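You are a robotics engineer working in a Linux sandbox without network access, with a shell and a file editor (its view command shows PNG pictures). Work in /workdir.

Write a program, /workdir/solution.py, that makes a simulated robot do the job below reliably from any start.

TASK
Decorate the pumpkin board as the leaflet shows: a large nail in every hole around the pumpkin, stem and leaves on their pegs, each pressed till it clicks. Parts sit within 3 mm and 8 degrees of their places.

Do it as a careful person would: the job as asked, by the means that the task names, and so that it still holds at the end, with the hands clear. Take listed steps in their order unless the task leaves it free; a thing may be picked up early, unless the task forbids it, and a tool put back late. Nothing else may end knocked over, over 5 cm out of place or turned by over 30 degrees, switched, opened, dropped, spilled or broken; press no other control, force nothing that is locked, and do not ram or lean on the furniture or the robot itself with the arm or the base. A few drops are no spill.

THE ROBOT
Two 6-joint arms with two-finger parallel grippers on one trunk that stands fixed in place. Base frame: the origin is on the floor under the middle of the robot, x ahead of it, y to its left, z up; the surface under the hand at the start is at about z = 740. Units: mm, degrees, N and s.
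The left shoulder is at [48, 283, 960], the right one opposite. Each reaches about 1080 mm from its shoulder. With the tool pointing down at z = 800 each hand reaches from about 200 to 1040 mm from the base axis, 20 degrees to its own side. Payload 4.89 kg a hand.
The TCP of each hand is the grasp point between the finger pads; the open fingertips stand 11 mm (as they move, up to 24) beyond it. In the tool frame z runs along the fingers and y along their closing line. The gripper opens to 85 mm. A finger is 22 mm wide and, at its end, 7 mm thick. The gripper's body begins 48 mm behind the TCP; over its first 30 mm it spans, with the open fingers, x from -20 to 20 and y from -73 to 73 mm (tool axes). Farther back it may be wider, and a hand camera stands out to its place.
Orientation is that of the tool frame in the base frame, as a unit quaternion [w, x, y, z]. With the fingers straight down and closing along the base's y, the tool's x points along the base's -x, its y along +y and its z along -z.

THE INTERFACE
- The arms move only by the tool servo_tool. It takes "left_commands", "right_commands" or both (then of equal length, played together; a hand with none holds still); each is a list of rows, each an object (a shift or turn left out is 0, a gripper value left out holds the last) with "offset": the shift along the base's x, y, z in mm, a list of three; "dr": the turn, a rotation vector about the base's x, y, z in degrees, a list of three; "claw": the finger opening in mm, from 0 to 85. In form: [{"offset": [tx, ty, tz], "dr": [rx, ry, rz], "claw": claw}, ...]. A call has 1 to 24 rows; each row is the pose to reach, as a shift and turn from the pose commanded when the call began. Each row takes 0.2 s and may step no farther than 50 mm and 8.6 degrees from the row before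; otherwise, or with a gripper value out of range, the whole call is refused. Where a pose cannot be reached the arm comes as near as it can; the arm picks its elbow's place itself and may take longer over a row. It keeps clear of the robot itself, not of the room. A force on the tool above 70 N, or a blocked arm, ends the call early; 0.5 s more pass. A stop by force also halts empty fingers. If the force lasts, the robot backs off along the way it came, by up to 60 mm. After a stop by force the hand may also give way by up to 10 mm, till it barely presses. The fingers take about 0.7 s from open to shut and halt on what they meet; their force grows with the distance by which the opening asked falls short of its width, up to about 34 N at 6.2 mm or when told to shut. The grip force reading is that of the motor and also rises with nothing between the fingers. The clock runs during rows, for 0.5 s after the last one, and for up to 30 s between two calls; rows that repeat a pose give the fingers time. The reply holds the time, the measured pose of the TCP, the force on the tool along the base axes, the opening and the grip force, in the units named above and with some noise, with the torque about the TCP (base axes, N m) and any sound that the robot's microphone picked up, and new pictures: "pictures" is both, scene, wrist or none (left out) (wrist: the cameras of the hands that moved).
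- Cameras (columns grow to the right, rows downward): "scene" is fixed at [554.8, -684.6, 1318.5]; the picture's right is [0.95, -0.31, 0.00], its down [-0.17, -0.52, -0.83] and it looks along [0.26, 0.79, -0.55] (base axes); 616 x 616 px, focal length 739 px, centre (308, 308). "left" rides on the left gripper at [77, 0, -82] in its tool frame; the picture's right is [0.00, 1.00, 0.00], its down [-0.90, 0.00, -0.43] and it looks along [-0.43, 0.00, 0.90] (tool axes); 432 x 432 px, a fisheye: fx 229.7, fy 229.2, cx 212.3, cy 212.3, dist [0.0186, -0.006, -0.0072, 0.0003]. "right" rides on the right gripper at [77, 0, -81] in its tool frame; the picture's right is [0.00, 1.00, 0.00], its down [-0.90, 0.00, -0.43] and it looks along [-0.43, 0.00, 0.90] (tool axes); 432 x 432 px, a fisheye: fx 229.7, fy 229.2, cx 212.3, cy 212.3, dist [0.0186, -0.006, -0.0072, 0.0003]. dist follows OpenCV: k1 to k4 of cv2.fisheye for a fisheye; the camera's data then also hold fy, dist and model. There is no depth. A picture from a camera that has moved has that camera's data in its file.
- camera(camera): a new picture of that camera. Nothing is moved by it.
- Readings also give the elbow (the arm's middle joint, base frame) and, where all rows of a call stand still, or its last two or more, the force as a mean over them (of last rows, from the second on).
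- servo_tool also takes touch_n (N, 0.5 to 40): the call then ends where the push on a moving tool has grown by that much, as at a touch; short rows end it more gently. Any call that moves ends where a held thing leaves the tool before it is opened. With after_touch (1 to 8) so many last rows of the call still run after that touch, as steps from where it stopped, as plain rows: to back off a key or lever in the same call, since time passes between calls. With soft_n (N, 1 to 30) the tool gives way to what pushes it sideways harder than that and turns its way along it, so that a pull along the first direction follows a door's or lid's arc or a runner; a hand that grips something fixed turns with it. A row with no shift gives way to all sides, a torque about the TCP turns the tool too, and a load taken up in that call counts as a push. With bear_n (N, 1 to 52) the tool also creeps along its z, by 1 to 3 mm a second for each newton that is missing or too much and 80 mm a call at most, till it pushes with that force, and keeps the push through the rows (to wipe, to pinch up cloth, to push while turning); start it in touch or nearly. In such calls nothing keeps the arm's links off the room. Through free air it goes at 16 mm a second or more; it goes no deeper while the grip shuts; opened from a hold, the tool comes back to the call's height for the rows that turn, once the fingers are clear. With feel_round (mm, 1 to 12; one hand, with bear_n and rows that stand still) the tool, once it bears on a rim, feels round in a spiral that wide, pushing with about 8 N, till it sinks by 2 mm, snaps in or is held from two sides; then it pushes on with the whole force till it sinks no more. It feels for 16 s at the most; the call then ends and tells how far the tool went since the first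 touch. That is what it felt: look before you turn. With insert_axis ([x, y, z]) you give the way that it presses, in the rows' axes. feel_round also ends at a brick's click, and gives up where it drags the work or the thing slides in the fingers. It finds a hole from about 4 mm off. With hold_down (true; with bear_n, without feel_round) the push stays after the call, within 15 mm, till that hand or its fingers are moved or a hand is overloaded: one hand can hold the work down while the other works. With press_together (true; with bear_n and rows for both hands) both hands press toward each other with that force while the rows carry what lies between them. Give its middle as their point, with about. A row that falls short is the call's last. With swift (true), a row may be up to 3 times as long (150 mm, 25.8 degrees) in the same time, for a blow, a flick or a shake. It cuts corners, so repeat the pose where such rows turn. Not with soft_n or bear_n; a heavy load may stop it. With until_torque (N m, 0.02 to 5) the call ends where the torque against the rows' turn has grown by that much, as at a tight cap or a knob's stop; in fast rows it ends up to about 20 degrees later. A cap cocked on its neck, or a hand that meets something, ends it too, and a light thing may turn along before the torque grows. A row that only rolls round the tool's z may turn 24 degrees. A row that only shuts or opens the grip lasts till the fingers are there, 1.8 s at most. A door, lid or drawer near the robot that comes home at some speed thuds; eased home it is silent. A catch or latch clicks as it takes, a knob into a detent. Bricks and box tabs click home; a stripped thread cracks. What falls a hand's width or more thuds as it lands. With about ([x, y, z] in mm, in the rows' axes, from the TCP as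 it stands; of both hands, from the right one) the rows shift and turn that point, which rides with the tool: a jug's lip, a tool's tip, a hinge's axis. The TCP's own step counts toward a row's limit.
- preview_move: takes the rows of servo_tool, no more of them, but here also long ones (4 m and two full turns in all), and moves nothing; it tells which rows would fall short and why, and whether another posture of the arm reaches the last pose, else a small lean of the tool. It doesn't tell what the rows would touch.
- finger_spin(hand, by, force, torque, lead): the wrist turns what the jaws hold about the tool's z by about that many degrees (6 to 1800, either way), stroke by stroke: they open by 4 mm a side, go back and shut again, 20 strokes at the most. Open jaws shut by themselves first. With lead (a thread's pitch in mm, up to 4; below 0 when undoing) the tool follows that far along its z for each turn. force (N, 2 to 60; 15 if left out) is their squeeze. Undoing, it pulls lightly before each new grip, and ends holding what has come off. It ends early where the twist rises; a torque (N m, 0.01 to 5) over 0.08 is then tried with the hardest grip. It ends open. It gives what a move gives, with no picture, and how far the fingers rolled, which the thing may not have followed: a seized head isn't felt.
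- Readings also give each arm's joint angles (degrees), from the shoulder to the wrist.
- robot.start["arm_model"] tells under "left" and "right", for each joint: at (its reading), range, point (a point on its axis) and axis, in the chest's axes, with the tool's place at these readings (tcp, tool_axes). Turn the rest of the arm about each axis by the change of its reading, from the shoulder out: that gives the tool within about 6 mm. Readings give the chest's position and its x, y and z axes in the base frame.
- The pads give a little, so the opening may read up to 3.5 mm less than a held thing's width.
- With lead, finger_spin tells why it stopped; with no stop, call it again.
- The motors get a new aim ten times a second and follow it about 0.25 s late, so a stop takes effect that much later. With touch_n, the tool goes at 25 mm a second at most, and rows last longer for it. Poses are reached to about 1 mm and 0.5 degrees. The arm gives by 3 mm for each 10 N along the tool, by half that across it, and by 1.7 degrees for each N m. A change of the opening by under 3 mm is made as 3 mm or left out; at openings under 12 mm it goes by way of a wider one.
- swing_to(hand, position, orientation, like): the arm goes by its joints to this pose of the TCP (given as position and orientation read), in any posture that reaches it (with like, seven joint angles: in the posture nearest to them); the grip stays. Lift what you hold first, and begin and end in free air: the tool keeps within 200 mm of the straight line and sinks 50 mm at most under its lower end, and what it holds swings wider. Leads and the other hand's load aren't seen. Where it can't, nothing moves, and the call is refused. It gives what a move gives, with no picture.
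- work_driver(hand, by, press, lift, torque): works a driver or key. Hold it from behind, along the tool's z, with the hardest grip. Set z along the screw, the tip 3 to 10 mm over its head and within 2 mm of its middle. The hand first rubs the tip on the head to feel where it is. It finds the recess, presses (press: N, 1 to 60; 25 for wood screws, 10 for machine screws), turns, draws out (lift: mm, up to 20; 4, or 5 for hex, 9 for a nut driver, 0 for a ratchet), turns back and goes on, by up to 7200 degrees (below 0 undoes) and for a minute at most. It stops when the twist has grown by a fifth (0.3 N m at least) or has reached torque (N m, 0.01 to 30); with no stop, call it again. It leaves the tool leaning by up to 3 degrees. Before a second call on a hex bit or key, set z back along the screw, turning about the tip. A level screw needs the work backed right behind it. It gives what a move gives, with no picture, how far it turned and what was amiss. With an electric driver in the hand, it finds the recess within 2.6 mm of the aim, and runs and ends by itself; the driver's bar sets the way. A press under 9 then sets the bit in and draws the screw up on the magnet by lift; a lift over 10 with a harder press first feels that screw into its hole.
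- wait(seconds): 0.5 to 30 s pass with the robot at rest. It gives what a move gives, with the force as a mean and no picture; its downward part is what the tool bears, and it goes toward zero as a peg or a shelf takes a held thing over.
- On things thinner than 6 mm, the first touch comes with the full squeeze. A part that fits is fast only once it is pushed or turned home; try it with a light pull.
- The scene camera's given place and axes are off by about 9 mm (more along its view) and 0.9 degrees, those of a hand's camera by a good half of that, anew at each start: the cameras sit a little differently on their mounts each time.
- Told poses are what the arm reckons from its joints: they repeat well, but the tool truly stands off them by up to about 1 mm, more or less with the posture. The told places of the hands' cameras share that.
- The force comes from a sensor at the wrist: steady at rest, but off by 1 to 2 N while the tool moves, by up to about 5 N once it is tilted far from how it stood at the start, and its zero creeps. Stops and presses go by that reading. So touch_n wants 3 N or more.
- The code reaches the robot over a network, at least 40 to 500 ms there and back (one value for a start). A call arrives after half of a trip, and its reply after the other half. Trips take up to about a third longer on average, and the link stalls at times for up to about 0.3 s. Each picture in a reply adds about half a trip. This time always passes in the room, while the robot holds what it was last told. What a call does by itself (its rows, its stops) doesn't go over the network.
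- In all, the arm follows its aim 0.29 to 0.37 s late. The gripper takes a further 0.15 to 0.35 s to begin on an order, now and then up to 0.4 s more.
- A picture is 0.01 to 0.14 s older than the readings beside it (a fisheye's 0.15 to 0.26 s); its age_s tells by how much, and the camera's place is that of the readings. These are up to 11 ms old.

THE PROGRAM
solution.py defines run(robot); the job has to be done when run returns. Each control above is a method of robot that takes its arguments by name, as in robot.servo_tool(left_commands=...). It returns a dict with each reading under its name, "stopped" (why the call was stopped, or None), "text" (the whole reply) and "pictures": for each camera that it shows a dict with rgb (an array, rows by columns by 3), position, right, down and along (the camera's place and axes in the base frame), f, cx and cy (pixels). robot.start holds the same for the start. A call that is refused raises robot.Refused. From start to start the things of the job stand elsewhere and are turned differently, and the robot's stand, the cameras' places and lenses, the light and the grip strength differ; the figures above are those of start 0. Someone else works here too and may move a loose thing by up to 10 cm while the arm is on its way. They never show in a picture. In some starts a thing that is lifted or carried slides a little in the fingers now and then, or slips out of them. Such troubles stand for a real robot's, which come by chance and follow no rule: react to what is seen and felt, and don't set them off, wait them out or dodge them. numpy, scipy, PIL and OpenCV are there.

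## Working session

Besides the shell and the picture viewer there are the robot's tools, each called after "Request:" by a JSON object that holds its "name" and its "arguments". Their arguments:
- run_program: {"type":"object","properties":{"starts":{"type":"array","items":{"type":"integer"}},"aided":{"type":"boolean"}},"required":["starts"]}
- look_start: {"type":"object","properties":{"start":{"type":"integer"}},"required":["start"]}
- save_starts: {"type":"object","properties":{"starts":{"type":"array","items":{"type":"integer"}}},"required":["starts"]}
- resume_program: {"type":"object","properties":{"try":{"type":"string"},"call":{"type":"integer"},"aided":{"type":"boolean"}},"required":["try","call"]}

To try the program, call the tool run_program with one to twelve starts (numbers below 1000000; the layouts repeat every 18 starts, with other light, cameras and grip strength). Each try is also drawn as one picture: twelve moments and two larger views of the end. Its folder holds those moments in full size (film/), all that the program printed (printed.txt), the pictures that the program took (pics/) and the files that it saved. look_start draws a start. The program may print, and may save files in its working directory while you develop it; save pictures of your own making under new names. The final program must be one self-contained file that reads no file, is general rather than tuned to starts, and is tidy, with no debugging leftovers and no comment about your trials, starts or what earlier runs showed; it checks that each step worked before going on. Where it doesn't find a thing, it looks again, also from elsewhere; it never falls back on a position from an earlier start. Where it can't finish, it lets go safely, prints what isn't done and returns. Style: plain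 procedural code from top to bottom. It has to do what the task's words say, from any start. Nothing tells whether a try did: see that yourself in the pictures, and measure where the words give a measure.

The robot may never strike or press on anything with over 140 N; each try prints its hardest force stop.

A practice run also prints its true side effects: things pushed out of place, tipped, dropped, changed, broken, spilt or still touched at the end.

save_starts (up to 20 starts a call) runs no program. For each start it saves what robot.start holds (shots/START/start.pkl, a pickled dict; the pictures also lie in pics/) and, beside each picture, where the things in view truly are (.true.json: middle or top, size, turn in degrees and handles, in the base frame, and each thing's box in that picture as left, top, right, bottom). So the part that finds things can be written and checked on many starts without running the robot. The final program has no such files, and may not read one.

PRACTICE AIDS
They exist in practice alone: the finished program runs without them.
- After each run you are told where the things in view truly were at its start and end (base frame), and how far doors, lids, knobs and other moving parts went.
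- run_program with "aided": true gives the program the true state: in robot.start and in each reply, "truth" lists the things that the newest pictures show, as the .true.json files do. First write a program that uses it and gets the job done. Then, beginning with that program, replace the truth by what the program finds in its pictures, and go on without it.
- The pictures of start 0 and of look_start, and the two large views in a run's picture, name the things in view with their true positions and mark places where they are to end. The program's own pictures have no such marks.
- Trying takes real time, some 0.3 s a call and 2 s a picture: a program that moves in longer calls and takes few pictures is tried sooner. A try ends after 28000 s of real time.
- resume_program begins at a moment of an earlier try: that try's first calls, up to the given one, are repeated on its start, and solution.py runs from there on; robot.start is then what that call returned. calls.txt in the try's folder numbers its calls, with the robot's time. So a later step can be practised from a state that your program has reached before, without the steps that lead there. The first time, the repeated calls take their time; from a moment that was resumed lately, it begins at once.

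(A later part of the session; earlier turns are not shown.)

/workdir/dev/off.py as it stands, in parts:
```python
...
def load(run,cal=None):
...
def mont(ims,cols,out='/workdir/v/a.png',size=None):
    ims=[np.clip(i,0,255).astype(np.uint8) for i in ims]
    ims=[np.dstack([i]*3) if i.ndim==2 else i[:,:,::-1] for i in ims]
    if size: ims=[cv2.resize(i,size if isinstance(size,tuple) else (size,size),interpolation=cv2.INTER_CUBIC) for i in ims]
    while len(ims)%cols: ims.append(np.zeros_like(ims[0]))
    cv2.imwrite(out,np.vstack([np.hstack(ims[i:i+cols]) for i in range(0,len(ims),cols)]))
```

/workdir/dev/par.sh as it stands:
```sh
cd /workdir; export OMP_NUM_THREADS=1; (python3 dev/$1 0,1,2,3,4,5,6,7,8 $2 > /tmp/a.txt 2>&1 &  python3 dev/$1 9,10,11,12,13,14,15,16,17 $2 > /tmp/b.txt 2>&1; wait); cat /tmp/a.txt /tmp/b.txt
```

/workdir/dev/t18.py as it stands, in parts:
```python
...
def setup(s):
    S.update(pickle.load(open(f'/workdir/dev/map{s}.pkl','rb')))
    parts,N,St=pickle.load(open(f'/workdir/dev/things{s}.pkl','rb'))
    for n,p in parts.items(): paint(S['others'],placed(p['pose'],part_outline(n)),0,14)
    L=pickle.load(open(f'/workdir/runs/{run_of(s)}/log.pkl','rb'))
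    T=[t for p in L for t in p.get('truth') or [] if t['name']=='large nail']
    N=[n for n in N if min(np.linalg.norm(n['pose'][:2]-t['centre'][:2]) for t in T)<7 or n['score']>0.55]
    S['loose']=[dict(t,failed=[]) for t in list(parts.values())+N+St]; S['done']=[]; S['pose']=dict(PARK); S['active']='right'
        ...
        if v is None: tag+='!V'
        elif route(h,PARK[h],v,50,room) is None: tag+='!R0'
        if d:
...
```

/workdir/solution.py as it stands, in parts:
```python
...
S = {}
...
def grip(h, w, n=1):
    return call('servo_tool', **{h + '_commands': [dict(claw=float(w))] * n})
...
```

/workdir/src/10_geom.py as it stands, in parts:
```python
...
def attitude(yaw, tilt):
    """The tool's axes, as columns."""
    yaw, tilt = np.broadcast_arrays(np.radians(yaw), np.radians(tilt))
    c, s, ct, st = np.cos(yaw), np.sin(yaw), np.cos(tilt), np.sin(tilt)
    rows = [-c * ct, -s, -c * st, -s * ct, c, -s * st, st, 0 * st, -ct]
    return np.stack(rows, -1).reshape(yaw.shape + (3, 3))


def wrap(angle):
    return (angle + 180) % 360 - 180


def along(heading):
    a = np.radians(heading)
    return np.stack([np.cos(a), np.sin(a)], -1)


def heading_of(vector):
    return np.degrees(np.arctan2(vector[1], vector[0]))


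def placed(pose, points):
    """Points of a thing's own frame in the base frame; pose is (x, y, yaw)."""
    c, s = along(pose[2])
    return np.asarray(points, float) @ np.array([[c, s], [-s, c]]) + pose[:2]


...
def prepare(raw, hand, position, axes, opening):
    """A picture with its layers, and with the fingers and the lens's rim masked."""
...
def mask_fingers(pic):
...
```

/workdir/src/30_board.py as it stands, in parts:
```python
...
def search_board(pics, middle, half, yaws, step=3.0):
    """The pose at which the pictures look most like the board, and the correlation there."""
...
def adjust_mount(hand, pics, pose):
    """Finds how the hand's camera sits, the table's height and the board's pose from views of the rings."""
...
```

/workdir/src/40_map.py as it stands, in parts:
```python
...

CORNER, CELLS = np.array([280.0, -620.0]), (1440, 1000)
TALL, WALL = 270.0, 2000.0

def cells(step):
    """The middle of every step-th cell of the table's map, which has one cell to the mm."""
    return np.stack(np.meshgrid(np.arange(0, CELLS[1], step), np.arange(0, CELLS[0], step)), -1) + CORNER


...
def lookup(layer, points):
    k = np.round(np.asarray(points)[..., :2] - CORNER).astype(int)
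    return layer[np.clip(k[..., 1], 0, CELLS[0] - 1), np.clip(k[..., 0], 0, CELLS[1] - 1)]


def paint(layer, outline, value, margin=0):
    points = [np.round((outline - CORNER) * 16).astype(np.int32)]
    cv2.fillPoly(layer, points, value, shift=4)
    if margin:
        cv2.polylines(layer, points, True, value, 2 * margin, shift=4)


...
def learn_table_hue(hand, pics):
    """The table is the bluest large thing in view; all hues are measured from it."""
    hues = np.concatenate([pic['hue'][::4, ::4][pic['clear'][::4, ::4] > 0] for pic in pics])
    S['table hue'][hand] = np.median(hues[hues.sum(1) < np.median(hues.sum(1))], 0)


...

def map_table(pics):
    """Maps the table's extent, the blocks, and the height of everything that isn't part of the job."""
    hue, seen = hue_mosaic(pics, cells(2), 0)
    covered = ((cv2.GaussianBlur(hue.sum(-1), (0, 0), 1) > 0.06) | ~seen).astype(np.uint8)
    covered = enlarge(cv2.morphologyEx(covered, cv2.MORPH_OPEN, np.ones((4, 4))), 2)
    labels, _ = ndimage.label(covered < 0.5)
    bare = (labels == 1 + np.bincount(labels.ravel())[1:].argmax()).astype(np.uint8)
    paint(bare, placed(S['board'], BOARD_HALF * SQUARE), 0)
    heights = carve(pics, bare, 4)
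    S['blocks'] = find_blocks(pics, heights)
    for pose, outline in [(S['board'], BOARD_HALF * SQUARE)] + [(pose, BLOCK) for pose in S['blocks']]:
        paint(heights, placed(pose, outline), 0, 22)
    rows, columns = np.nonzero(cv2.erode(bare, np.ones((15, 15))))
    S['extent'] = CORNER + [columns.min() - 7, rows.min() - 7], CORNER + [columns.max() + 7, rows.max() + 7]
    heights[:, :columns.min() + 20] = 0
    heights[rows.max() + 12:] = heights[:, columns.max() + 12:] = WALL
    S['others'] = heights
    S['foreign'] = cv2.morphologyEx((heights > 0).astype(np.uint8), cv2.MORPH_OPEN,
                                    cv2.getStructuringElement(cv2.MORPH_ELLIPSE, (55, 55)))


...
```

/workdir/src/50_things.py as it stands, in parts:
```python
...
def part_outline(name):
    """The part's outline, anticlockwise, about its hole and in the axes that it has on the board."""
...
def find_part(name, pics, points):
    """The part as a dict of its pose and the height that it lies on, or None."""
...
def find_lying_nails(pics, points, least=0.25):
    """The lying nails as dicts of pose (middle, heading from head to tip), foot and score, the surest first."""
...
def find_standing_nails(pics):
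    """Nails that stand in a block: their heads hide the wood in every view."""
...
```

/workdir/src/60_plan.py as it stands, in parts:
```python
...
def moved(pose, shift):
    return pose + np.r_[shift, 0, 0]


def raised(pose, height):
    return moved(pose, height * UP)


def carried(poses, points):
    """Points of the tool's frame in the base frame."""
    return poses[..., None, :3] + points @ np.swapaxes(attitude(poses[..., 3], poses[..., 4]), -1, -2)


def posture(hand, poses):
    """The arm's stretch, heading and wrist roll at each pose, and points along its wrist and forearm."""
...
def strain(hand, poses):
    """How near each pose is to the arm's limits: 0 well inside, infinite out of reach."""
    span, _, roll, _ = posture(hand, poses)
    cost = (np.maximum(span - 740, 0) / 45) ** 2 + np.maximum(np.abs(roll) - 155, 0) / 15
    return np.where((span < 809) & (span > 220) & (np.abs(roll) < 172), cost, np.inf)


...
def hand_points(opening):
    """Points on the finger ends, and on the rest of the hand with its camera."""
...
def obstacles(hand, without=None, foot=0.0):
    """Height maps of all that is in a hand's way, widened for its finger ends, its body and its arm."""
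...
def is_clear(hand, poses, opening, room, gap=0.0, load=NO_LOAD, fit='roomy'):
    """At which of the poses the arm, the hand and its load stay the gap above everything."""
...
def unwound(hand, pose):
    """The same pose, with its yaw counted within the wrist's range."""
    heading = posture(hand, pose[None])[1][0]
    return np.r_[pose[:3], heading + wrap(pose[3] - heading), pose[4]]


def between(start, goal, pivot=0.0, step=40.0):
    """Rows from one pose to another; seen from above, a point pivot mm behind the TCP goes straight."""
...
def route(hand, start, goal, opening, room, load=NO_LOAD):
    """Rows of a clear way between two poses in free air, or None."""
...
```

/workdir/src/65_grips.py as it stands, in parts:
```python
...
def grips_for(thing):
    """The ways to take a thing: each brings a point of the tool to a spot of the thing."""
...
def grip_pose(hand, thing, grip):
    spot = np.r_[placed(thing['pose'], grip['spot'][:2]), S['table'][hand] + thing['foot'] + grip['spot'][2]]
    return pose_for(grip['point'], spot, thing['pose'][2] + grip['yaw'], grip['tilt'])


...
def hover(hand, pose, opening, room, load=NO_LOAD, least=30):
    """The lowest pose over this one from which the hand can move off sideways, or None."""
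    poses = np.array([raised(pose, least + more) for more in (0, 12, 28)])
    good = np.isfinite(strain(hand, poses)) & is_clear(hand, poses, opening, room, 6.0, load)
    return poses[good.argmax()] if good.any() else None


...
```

View /workdir/v/a.png

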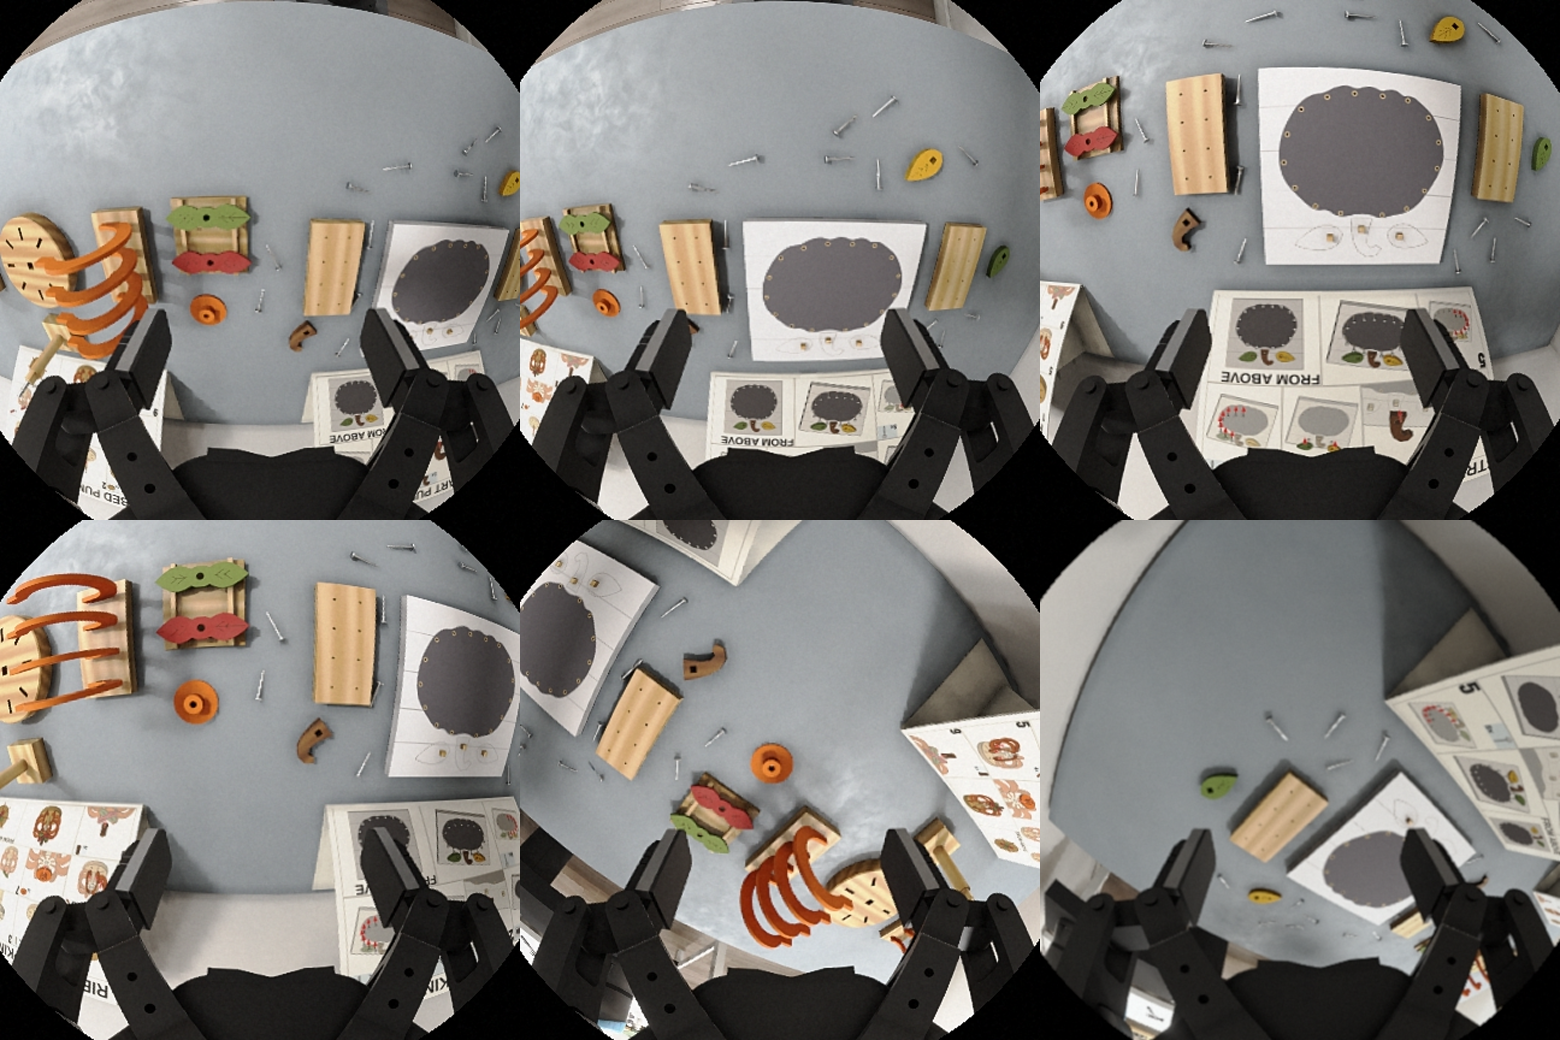

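```bash
cd /workdir; python3 - <<'EOF'
p='src/40_map.py'; s=open(p).read()
s=s.replace('''def map_table(pics):
''','''def lean_leaflet(heights):
    """No view gets behind the leaflet, so it is mapped as a wall; it truly leans back from its foot."""
    first = int(S['board'][0] - CORNER[0])
    tall = heights[:, first:] >= TALL - 1
    foot = first + tall.argmax(1)
    labels, _ = ndimage.label(tall.any(1) & (np.abs(foot - foot[int(S['board'][1] - CORNER[1])]) < 20))
    rows = labels == labels[int(S['board'][1] - CORNER[1])]
    if 330 < rows.sum() < 520:
        slope = np.maximum(np.arange(CELLS[1]) - np.percentile(foot[rows], 20) + 6, 0) / np.tan(np.radians(LEAFLET_LEAN))
        rows = ndimage.binary_dilation(rows, iterations=25)
        behind = np.arange(CELLS[1]) >= np.percentile(foot[rows], 20) - 4
        heights[np.ix_(rows, behind)] = np.minimum(heights[np.ix_(rows, behind)], slope[behind])


def map_table(pics):
''')
s=s.replace('''    rows, columns = np.nonzero(cv2.erode(bare''','''    lean_leaflet(heights)
    rows, columns = np.nonzero(cv2.erode(bare''')
s=s.replace("TALL, WALL = 270.0, 2000.0","TALL, WALL, LEAFLET_LEAN = 270.0, 2000.0, 27.0")
s=s.replace("CORNER, CELLS = np.array([280.0, -620.0]), (1440, 1000)","CORNER, CELLS = np.array([280.0, -780.0]), (1600, 1000)")
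open(p,'w').write(s)
EOF
cat > src/70_arm.py <<'EOF'


# ---------------------------------------------------------------- moving the hands

def call(name, **arguments):
    reply = getattr(S['robot'], name)(**arguments)
    if 'left_position' in reply:
        S['reading'] = reply
    S['clicked'] |= 'snap' in reply['text']
    return reply


def measured(hand):
    w, x, y, z = S['reading'][hand + '_orientation']
    return np.array(S['reading'][hand + '_position'], float), Rotation.from_quat([x, y, z, w]).as_matrix()


def opening_of(hand):
    return S['reading'][hand + '_opening']


def look(hand):
    raw = call('camera', camera=hand)['pictures'][hand]
    return prepare(raw, hand, *measured(hand), opening_of(hand))


def take_bearings(hand):
    """Goes on from where the hand is found to be."""
    position, axes = S['told'][hand] = measured(hand)
    yaw = heading_of(axes[:2, 1]) - 90
    tilt = np.degrees(np.arctan2(axes[2, 0], -axes[2, 2]))
    S['pose'][hand] = unwound(hand, np.r_[position, yaw, tilt])


def follow(hand, poses, opening=None, touch=None):
    """Plays the poses, one to a row. Returns whether a touch ended the move; any other stop is trouble."""
    for first in range(0, len(poses), 24):
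        position, axes = S['told'][hand]
        rows = [dict(offset=(pose[:3] - position).tolist(),
                     dr=Rotation.from_matrix(attitude(*pose[3:]) @ axes.T).as_rotvec(degrees=True).tolist(),
                     **({} if opening is None else {'claw': float(opening)})) for pose in poses[first:first + 24]]
        reply = call('servo_tool', **{hand + '_commands': rows}, **({} if touch is None else {'touch_n': touch}))
        last = np.array(poses[first:first + 24][-1])
        touched = 'as much as was asked' in reply['text']
        if not touched and (reply['stopped'] or 'stopped in row' in reply['text'] or 'out of reach' in reply['text']):
            take_bearings(hand)
            raise RuntimeError(f'the {hand} hand was stopped on its way')
        if touched:
            last[2] = measured(hand)[0][2]
        S['pose'][hand], S['told'][hand] = last, (last[:3], attitude(*last[3:]))
        if touched:
            return True
    return False


def glide(hand, goal, opening=None, step=40.0):
    """Goes straight to a pose in free air, and comes to rest there."""
    position, axes = measured(hand)
    slip = Rotation.from_matrix(axes @ S['told'][hand][1].T).magnitude()
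    if np.degrees(slip) > 0.9:
        take_bearings(hand)
    rows = between(unwound(hand, S['pose'][hand]), unwound(hand, goal), step=step)
    follow(hand, np.r_[rows, rows[-1:]], opening)


def travel(hand, goal, opening, room, load=NO_LOAD):
    """Goes to a pose by a clear way; a hand with a load keeps its grip. Returns whether there was a way."""
    widest = max(opening, opening_of(hand))
    start = S['pose'][hand]
    lifted = start if is_clear(hand, start[None], widest, room, 5.0, load)[0] else hover(hand, start, widest, room, load, 10)
    rows = None if lifted is None else route(hand, lifted, goal, widest, room, load)
    if rows is None:
        return False
    if lifted is not start:
        rows = np.r_[between(unwound(hand, start), unwound(hand, lifted)), rows]
    follow(hand, rows, None if len(load) else opening)
    return True


def lower(hand, depth, touch=3.5, step=0.6):
    """Lowers the hand by up to this depth; returns whether it met something."""
    return follow(hand, between(S['pose'][hand], raised(S['pose'][hand], -depth), step=step), touch=touch)


def rise(hand, height, step=10.0):
    rows = between(S['pose'][hand], raised(S['pose'][hand], height), step=step)
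    follow(hand, np.r_[rows, rows[-1:]])


def set_fingers(hand, opening):
    call('servo_tool', **{hand + '_commands': [{'claw': float(opening)}]})
    return opening_of(hand)


def parked(hand):
    return np.array([420, 370 * SIDE[hand], 1000, 0, 0], float)


def activate(hand):
    """Makes way for one hand by parking the other."""
    other = S['active']
    if other not in (hand, None) and not travel(other, parked(other), 50, obstacles(other)):
        rise(other, 25)
        glide(other, np.r_[640, 150 * SIDE[other], 950, S['pose'][other][3], 0])
        glide(other, parked(other))
    S['active'] = hand
EOF
cat > src/75_survey.py <<'EOF'


# ---------------------------------------------------------------- looking over the table

HIGH_VIEWS = {'right': ((650, -480, 0), (650, -280, 0), (650, -50, 0), (850, -50, 0), (850, -280, 0), (850, -480, 0),
                        (900, -330, -140)),
              'left': ((650, 350, 0), (650, 130, 0), (850, 130, 0), (850, 350, 0), (900, 300, -140))}
RING_VIEWS = ((10, 0, 190, 0, 0), (20, 0, 105, 0, 0), (-40, 0, 120, 70, -25), (-20, 60, 120, 120, 10),
              (0, -40, 120, -70, -20), (-30, -20, 120, -110, 15))


def within_reach(hand, pose):
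    """The pose, drawn back toward the robot as far as the arm needs."""
    poses = np.array([moved(pose, (-back, 0, 0)) for back in range(0, 300, 5)])
    return poses[np.argmax(strain(hand, poses) < 2)]


def look_from(hand, poses):
    """Pictures from those of the poses that can be got to, if need be higher up."""
    activate(hand)
    room, pics = obstacles(hand), []
    for pose in poses:
        for lift in (0, 40, 90):
            goal = within_reach(hand, raised(np.array(pose, float), lift))
            if is_clear(hand, goal[None], 85, room, 10.0)[0] and travel(hand, goal, 85, room):
                pics.append(look(hand))
                break
    return pics


def look_from_high():
    pics = []
    for hand in HANDS:
        activate(None)
        for x, y, yaw in HIGH_VIEWS[hand]:
            glide(hand, within_reach(hand, np.array([x, y, S['table'][hand] + 270, yaw, 0.0])), 85)
            pics.append(look(hand))
        glide(hand, parked(hand))
        learn_table_hue(hand, [pic for pic in pics if pic['hand'] == hand])
    return pics


def calibrate(hand):
    """Views the board's rings from all sides, to learn how the hand's camera truly sits."""
    pics = []
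    for spread in (1.0, 0.5):
        pics += look_from(hand, [(S['board'][0] + dx, S['board'][1] + SIDE[hand] * dy, S['table'][hand] + height,
                                  SIDE[hand] * yaw * spread, tilt) for dx, dy, height, yaw, tilt in RING_VIEWS])
        pose = adjust_mount(hand, pics, S['board'])
        if pose is not None:
            S['board'] = pose
            S['calibrated'].append(hand)
            return pics
    raise RuntimeError(f'the {hand} camera did not make out the holes')


def survey():
    """Maps the table and finds the board and every loose thing; each survey looks from other places."""
    shift = 60 * along(S['surveys'] * 125) * (S['surveys'] > 0)
    S['surveys'] += 1
    pics = look_from_high()
    S['board'], score = search_board(pics, np.array([760, 50]), 330, np.arange(0, 360, 6.0), 4.0)
    if score < 0.6:
        raise RuntimeError('the board is not to be seen')
    S['loose'] = []
    map_table(pics)
    for hand in HANDS:
        if hand not in S['calibrated']:
            pics += calibrate(hand)
        else:
            find_board(hand)
        lanes = S['extent'][1][1] + shift[1] - np.array((900, 765, 630) if hand == 'right' else (210, 350, 490))
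        z = S['table'][hand] + 145
        poses = [(x + shift[0], y, z, 0, 0) for x, ys in ((600, lanes), (760, lanes[::-1]), (900, lanes)) for y in ys]
        pics += look_from(hand, poses + [(900, y - 50, z + 15, -140, 0) for y in lanes[::-1]])
    for pic in pics:
        mask_fingers(pic)
    map_table(pics)
    for name in PEGS:
        part = None if name in S['done'] else find_part(name, pics, cells(2))
        if part:
            paint(S['others'], placed(part['pose'], part_outline(name)), 0, 14)
            S['loose'].append(dict(part, failed=[]))
    nails = find_lying_nails(pics, cells(1)[360:1400, 100:900]) + find_standing_nails(pics)
    S['loose'] += [dict(nail, failed=[]) for nail in nails]
EOF
cat > dev/hook.py <<'EOF'

# ---- dev only
import pickle, time
np.set_printoptions(precision=2, suppress=True, linewidth=200)
LOG=[]
_call=call
def call(name, **kw):
    r=_call(name,**kw); S['n']=S.get('n',0)+1
    extra=[l[:260] for l in r['text'].split('\n') if not l.startswith(('left_','right_','time','chest','left joints','right joints')) and l.strip()]
    if name=='camera':
        h=kw['camera']; pic=dict(r['pictures'][h]); pic['cam']=h; pic['n']=S['n']
        import inspect; pic['tag']='/'.join(f.function for f in inspect.stack()[2:5])
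        pic['state']={k:v for k,v in S['reading'].items() if k not in ('pictures','arm_model','truth')}; pic['truth']=r.get('truth')
        pic['S']=pickle.dumps({k:S.get(k) for k in ('board','done','held','blocks','loose','note')})
        LOG.append(pic)
    elif extra and not ('as much as was asked' in extra[0] and len(extra)==1): note('TEXT',*extra)
    return r
NOTES=[]
def note(*a):
    NOTES.append(f"{S.get('n',0)} t{S['reading']['time']:.0f} "+' '.join(f'{x:.2f}' if isinstance(x,(float,np.floating)) else str(x) for x in a))
def dump():
    pickle.dump(LOG,open('log.pkl','wb')); open('notes.txt','w').write('\n'.join(NOTES)+'\n')
    pickle.dump({k:v for k,v in S.items() if k not in ('robot','reading')},open('S.pkl','wb'))
EOF
cat > dev/e9.py <<'EOF'
def begin(robot):
    S.update(robot=robot, reading=robot.start, clicked=False, told={}, pose={}, active=None, held=None, loose=[], done=[], calibrated=[], surveys=0,
             mount={hand: np.zeros(6) for hand in HANDS}, table={hand: 740.0 for hand in HANDS})
    S['table hue'] = {}
    for hand in HANDS: take_bearings(hand)
    for hand in HANDS: glide(hand, parked(hand))
def run(robot):
    begin(robot); t=time.process_time()
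    try: survey()
    finally: dump()
    print(len(LOG),S['n'],round(time.process_time()-t),[round(float(t['score']),2) for t in S['loose']][3:][12:20])
EOF
cat > dev/b.sh <<'EOF'
#!/bin/bash
cd /workdir; cat src/[0-8]*.py dev/hook.py "$@" > solution.py; python3 -m py_compile solution.py
EOF
chmod +x dev/b.sh; dev/b.sh dev/e9.py
```

```text
(no output)
```

Request:
{"name": "run_program", "arguments": {"starts": [2,8]}}

```text
start 2: the program ran to its end; ended at 158 s after 103 calls; force stops 0; side effects: none; picture: runs/012_start2/film.png
truly, at the start (base frame, mm): drilled pumpkin board middle [831.0, 19.0, 753.0], turned 7.0 degrees; large nail middle [585.0, 93.0, 743.0], turned 76.0 degrees; large nail middle [552.0, 233.0, 743.0], turned -163.0 degrees; large nail middle [558.0, 292.0, 743.0], turned -113.0 degrees; large nail middle [872.0, 217.0, 743.0], turned -10.0 degrees; large nail middle [662.0, 63.0, 743.0], turned 64.0 degrees; large nail middle [656.0, 287.0, 743.0], turned -144.0 degrees; large nail middle [719.0, 284.0, 743.0], turned 24.0 degrees; large nail middle [776.0, 337.0, 743.0], turned 39.0 degrees; large nail middle [906.0, -175.0, 743.0], turned 94.0 degrees; large nail middle [638.0, -83.0, 743.0], turned -161.0 degrees; large nail middle [593.0, -34.0, 743.0], turned -107.0 degrees; large nail middle [854.0, -273.0, 743.0], turned -117.0 degrees; large nail middle [589.0, -155.0, 743.0], turned -170.0 degrees; large nail middle [791.0, -263.0, 743.0], turned -121.0 degrees; large nail middle [553.0, -131.0, 743.0], turned 154.0 degrees
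truly, at the end (base frame, mm): drilled pumpkin board middle [831.0, 19.0, 753.0], turned 7.0 degrees; large nail middle [585.0, 93.0, 743.0], turned 76.0 degrees; large nail middle [552.0, 233.0, 743.0], turned -163.0 degrees; large nail middle [558.0, 292.0, 743.0], turned -113.0 degrees; large nail middle [872.0, 217.0, 743.0], turned -10.0 degrees; large nail middle [662.0, 63.0, 743.0], turned 64.0 degrees; large nail middle [656.0, 287.0, 743.0], turned -144.0 degrees; large nail middle [719.0, 284.0, 743.0], turned 24.0 degrees; large nail middle [776.0, 337.0, 743.0], turned 39.0 degrees; large nail middle [906.0, -175.0, 743.0], turned 94.0 degrees; large nail middle [638.0, -83.0, 743.0], turned -161.0 degrees; large nail middle [593.0, -34.0, 743.0], turned -107.0 degrees; large nail middle [854.0, -273.0, 743.0], turned -117.0 degrees; large nail middle [589.0, -155.0, 743.0], turned -170.0 degrees; large nail middle [791.0, -263.0, 743.0], turned -121.0 degrees; large nail middle [553.0, -131.0, 743.0], turned 154.0 degrees
48 103 58 [0.66, 0.66, 0.48, 0.48, 0.46, 0.41, 0.41, 0.41]

start 8: the program ran to its end; ended at 157 s after 104 calls; force stops 0; side effects: none; picture: runs/012_start8/film.png
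truly, at the start (base frame, mm): drilled pumpkin board middle [810.0, 25.0, 753.0], turned -90.0 degrees; large nail middle [613.0, 195.0, 743.0], turned 116.0 degrees; large nail middle [659.0, 228.0, 743.0], turned 168.0 degrees; large nail middle [687.0, 302.0, 743.0], turned 100.0 degrees; large nail middle [633.0, 11.0, 743.0], turned 113.0 degrees; large nail middle [634.0, 117.0, 743.0], turned 90.0 degrees; large nail middle [792.0, 293.0, 743.0], turned 13.0 degrees; large nail middle [609.0, 65.0, 743.0], turned -170.0 degrees; large nail middle [798.0, -265.0, 743.0], turned -148.0 degrees; large nail middle [733.0, -260.0, 743.0], turned 30.0 degrees; large nail middle [615.0, -34.0, 743.0], turned -157.0 degrees; large nail middle [568.0, -116.0, 743.0], turned -101.0 degrees; large nail middle [885.0, -140.0, 743.0], turned -12.0 degrees; large nail middle [642.0, -174.0, 743.0], turned 71.0 degrees; large nail middle [966.0, -64.0, 743.0], turned -3.0 degrees; curly stem middle [918.0, -256.0, 746.0], turned 47.0 degrees
truly, at the end (base frame, mm): drilled pumpkin board middle [810.0, 25.0, 753.0], turned -90.0 degrees; large nail middle [613.0, 195.0, 743.0], turned 116.0 degrees; large nail middle [659.0, 228.0, 743.0], turned 168.0 degrees; large nail middle [1006.0, 322.0, 743.0], turned 3.0 degrees; large nail middle [687.0, 302.0, 743.0], turned 100.0 degrees; large nail middle [633.0, 11.0, 743.0], turned 113.0 degrees; large nail middle [634.0, 117.0, 743.0], turned 90.0 degrees; large nail middle [792.0, 293.0, 743.0], turned 13.0 degrees; large nail middle [747.0, 247.0, 743.0], turned 121.0 degrees; large nail middle [609.0, 65.0, 743.0], turned -170.0 degrees; large nail middle [798.0, -265.0, 743.0], turned -148.0 degrees; large nail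 middle [733.0, -260.0, 743.0], turned 30.0 degrees; large nail middle [615.0, -34.0, 743.0], turned -157.0 degrees; large nail middle [885.0, -140.0, 743.0], turned -12.0 degrees; large nail middle [642.0, -174.0, 743.0], turned 71.0 degrees; large nail middle [966.0, -64.0, 743.0], turned -3.0 degrees
48 104 58 [0.61, 0.59, 0.55, 0.55, 0.54, 0.48, 0.44, 0.43]
```

```bash
cd /workdir; cat > dev/conv.py <<'EOF'
exec(open('/workdir/dev/off.py').read())
ref=pickle.load(open('/workdir/runs/012_start8/S.pkl','rb'))
ims=[]
for s in range(18):
    m=pickle.load(open(f'/workdir/dev/map{s}.pkl','rb'))
    if m['others'].shape[0]==1440:
        dy={6:50,16:100}.get(s,0)
        for k in ('others','foreign'):
            a=np.r_[np.zeros((160,1000),m[k].dtype),m[k]]
            n=780-290+dy; a[:n]=np.roll(ref[k],dy,0)[:n]; m[k]=a
        S.update(m); wall=S['others']==WALL
        S['others'][780-190+dy:780+230+dy,990-280:]=TALL
        lean_leaflet(S['others']); S['others'][wall]=WALL
        pickle.dump(m,open(f'/workdir/dev/map{s}.pkl','wb'))
for r in ('012_start8','012_start2'):
    a=pickle.load(open(f'/workdir/runs/{r}/S.pkl','rb'))
    ims.append(np.rot90(cv2.applyColorMap(np.clip(a['others']*0.9,0,255).astype(np.uint8),cv2.COLORMAP_TURBO)[::-1,:,::-1],1))
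mont(ims,1,size=(1200,750//1))
EOF
python3 dev/conv.py; sed -i 's/PARK\[h\],v/PARK[h],v/' dev/t18.py; time bash dev/par.sh t18.py | tr ' ' '\n' | grep -E '^[0-9]+$|NONE|!|[0-9]s$|\]' | tr '\n' ' '
```

```text
0 8s 1 9s 2 8s 3 8s 4 7s 5 NONEstem:[[1037.0, 43.0]] 7s 6 NONEstem:[[980.0, 154.0]] 7s 7 NONE15:[] 5s 8 7s 9 7s 10 7s 11 NONE15:[] 7s 12 7s 13 7s 14 8s 15 7s 16 7s 17 NONE15:[] 6s 
real	1m7.640s
user	2m7.172s
sys	0m4.029s
```

View /workdir/v/a.png

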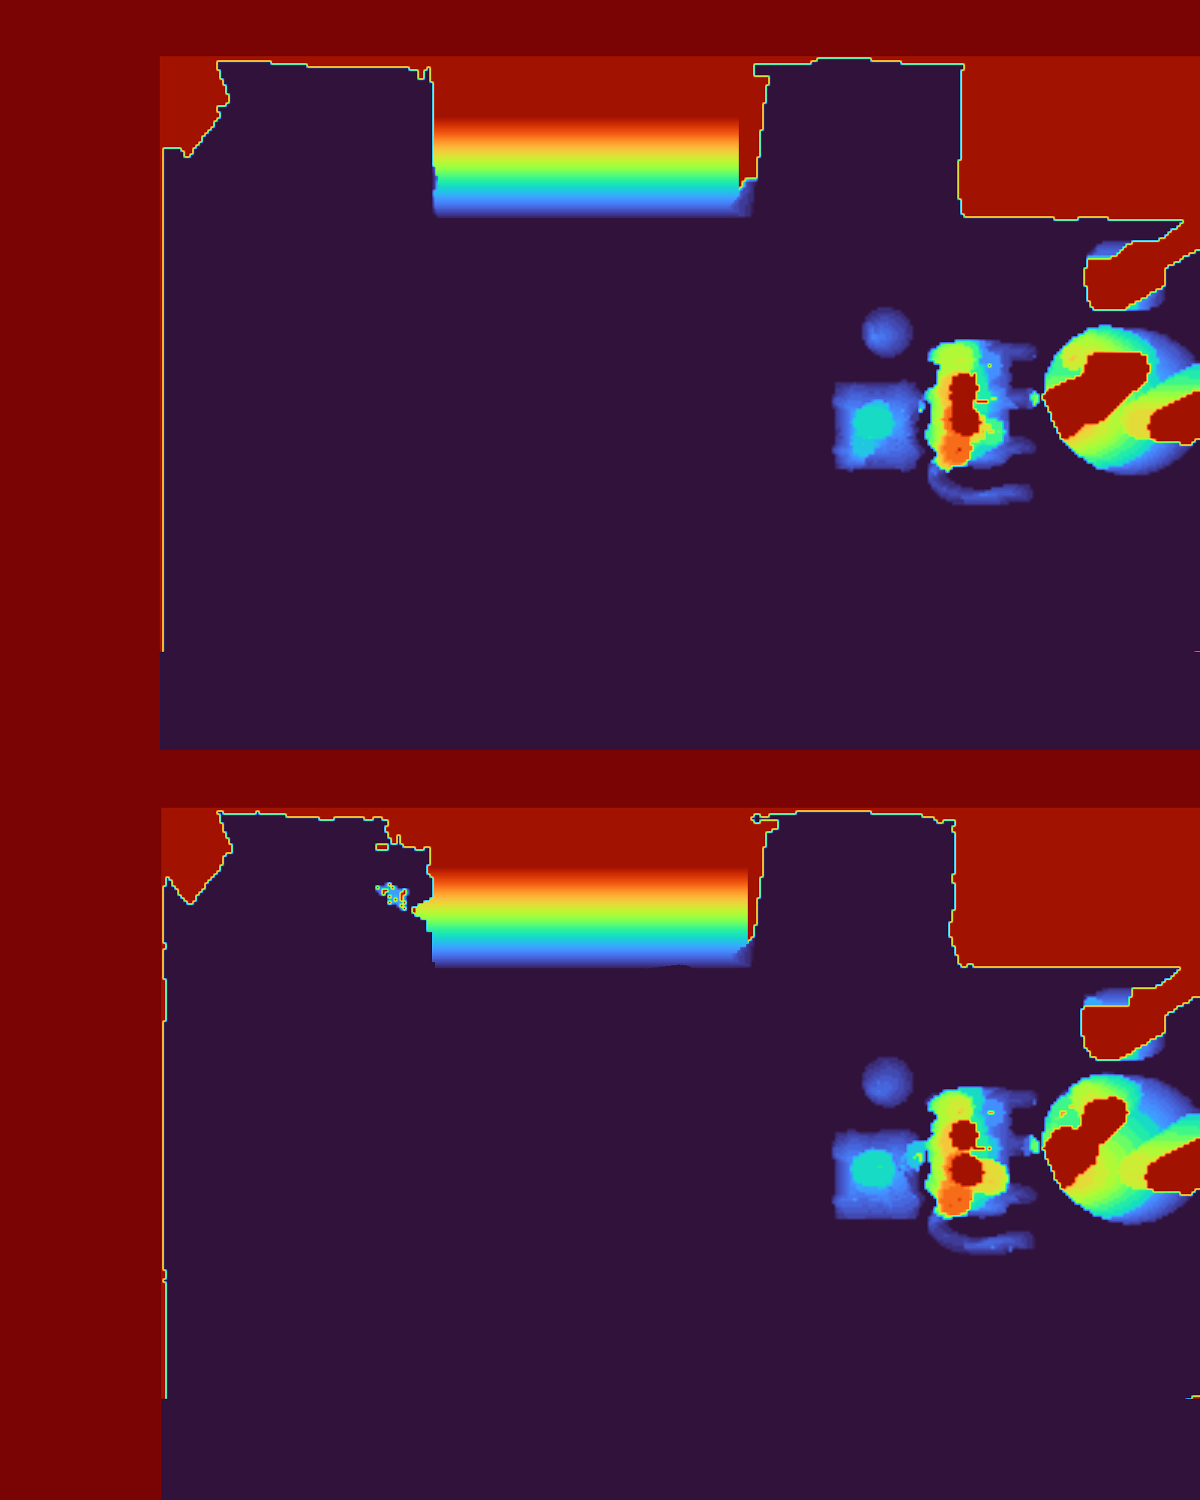

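```bash
cd /workdir; cat > dev/t20.py <<'EOF'
src=open('/workdir/dev/t18.py').read().split("if __name__")[0]; exec(src)
def why(hand,pose,opening,room):
    ends,body=hand_points(round(opening)); out=[]
    for pts,layer,m in ((ends,'tight',0),(body,'body',2),(None,'arm',8)):
        sp=(posture(hand,pose[None])[3][:,:,None]+45*BALL).reshape(-1,3) if pts is None else carried(pose,pts)
        c=sp[:,2]-S['table'][hand]-lookup(room[layer],sp)-m
        if c.min()<0: out.append(f'{layer}{c.min():.0f}@{sp[c.argmin()].round()}')
    return out
if __name__=='__main__':
  for s in (5,6):
    setup(s); t=S['loose'][0]; print(s,t['pose'])
    for h in ('right',):
        room=obstacles(h,t)
        for g in grips_for(t)[::2]:
            p=grip_pose(h,t,g); sp,hd,roll,_=posture(h,np.array([p,raised(p,30)]))
            if sp[0]<850: print(h,round(wrap(p[3])),g['tilt'],sp.round(),roll[0].round(),why(h,p,g['opening'],room))
EOF
python3 dev/t20.py
```

```text
5 [1036.75 -265.37   43.13]
right 133 20 [832. 833.] -129.0 ['body-54@[1044. -203.  806.]']
right 133 30 [816. 816.] -130.0 ['body-74@[1042. -200.  792.]']
right 133 40 [805. 804.] -131.0 ['body-86@[1041. -200.  778.]']
right 133 50 [801. 798.] -134.0 ['body-99@[1043. -202.  765.]']
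right -47 -20 [832. 833.] 51.0 ['body-54@[1044. -203.  806.]']
right -47 -30 [816. 816.] 50.0 ['body-74@[1042. -200.  792.]']
6 [ 980.09 -208.58  154.31]
right -116 0 [831. 833.] 120.0 ['body-36@[1039. -136.  826.]', 'arm-55@[ 685. -404.  964.]']
right -116 10 [803. 805.] 118.0 ['arm-53@[ 765. -397.  967.]']
right -116 20 [780. 781.] 117.0 ['arm-71@[ 792. -426.  949.]']
right -116 30 [759. 759.] 116.0 ['arm-96@[ 790. -391.  924.]']
right -116 40 [742. 741.] 116.0 ['arm-127@[ 776. -388.  893.]']
right -116 50 [731. 729.] 117.0 ['arm-179@[ 795. -413.  841.]']
right 64 0 [831. 833.] -60.0 ['arm-55@[ 685. -404.  964.]']
right 64 -10 [803. 805.] -62.0 ['arm-53@[ 765. -397.  967.]']
right 64 -20 [780. 781.] -63.0 ['arm-71@[ 792. -426.  949.]']
right 64 -30 [759. 759.] -64.0 ['arm-96@[ 790. -391.  924.]']
```

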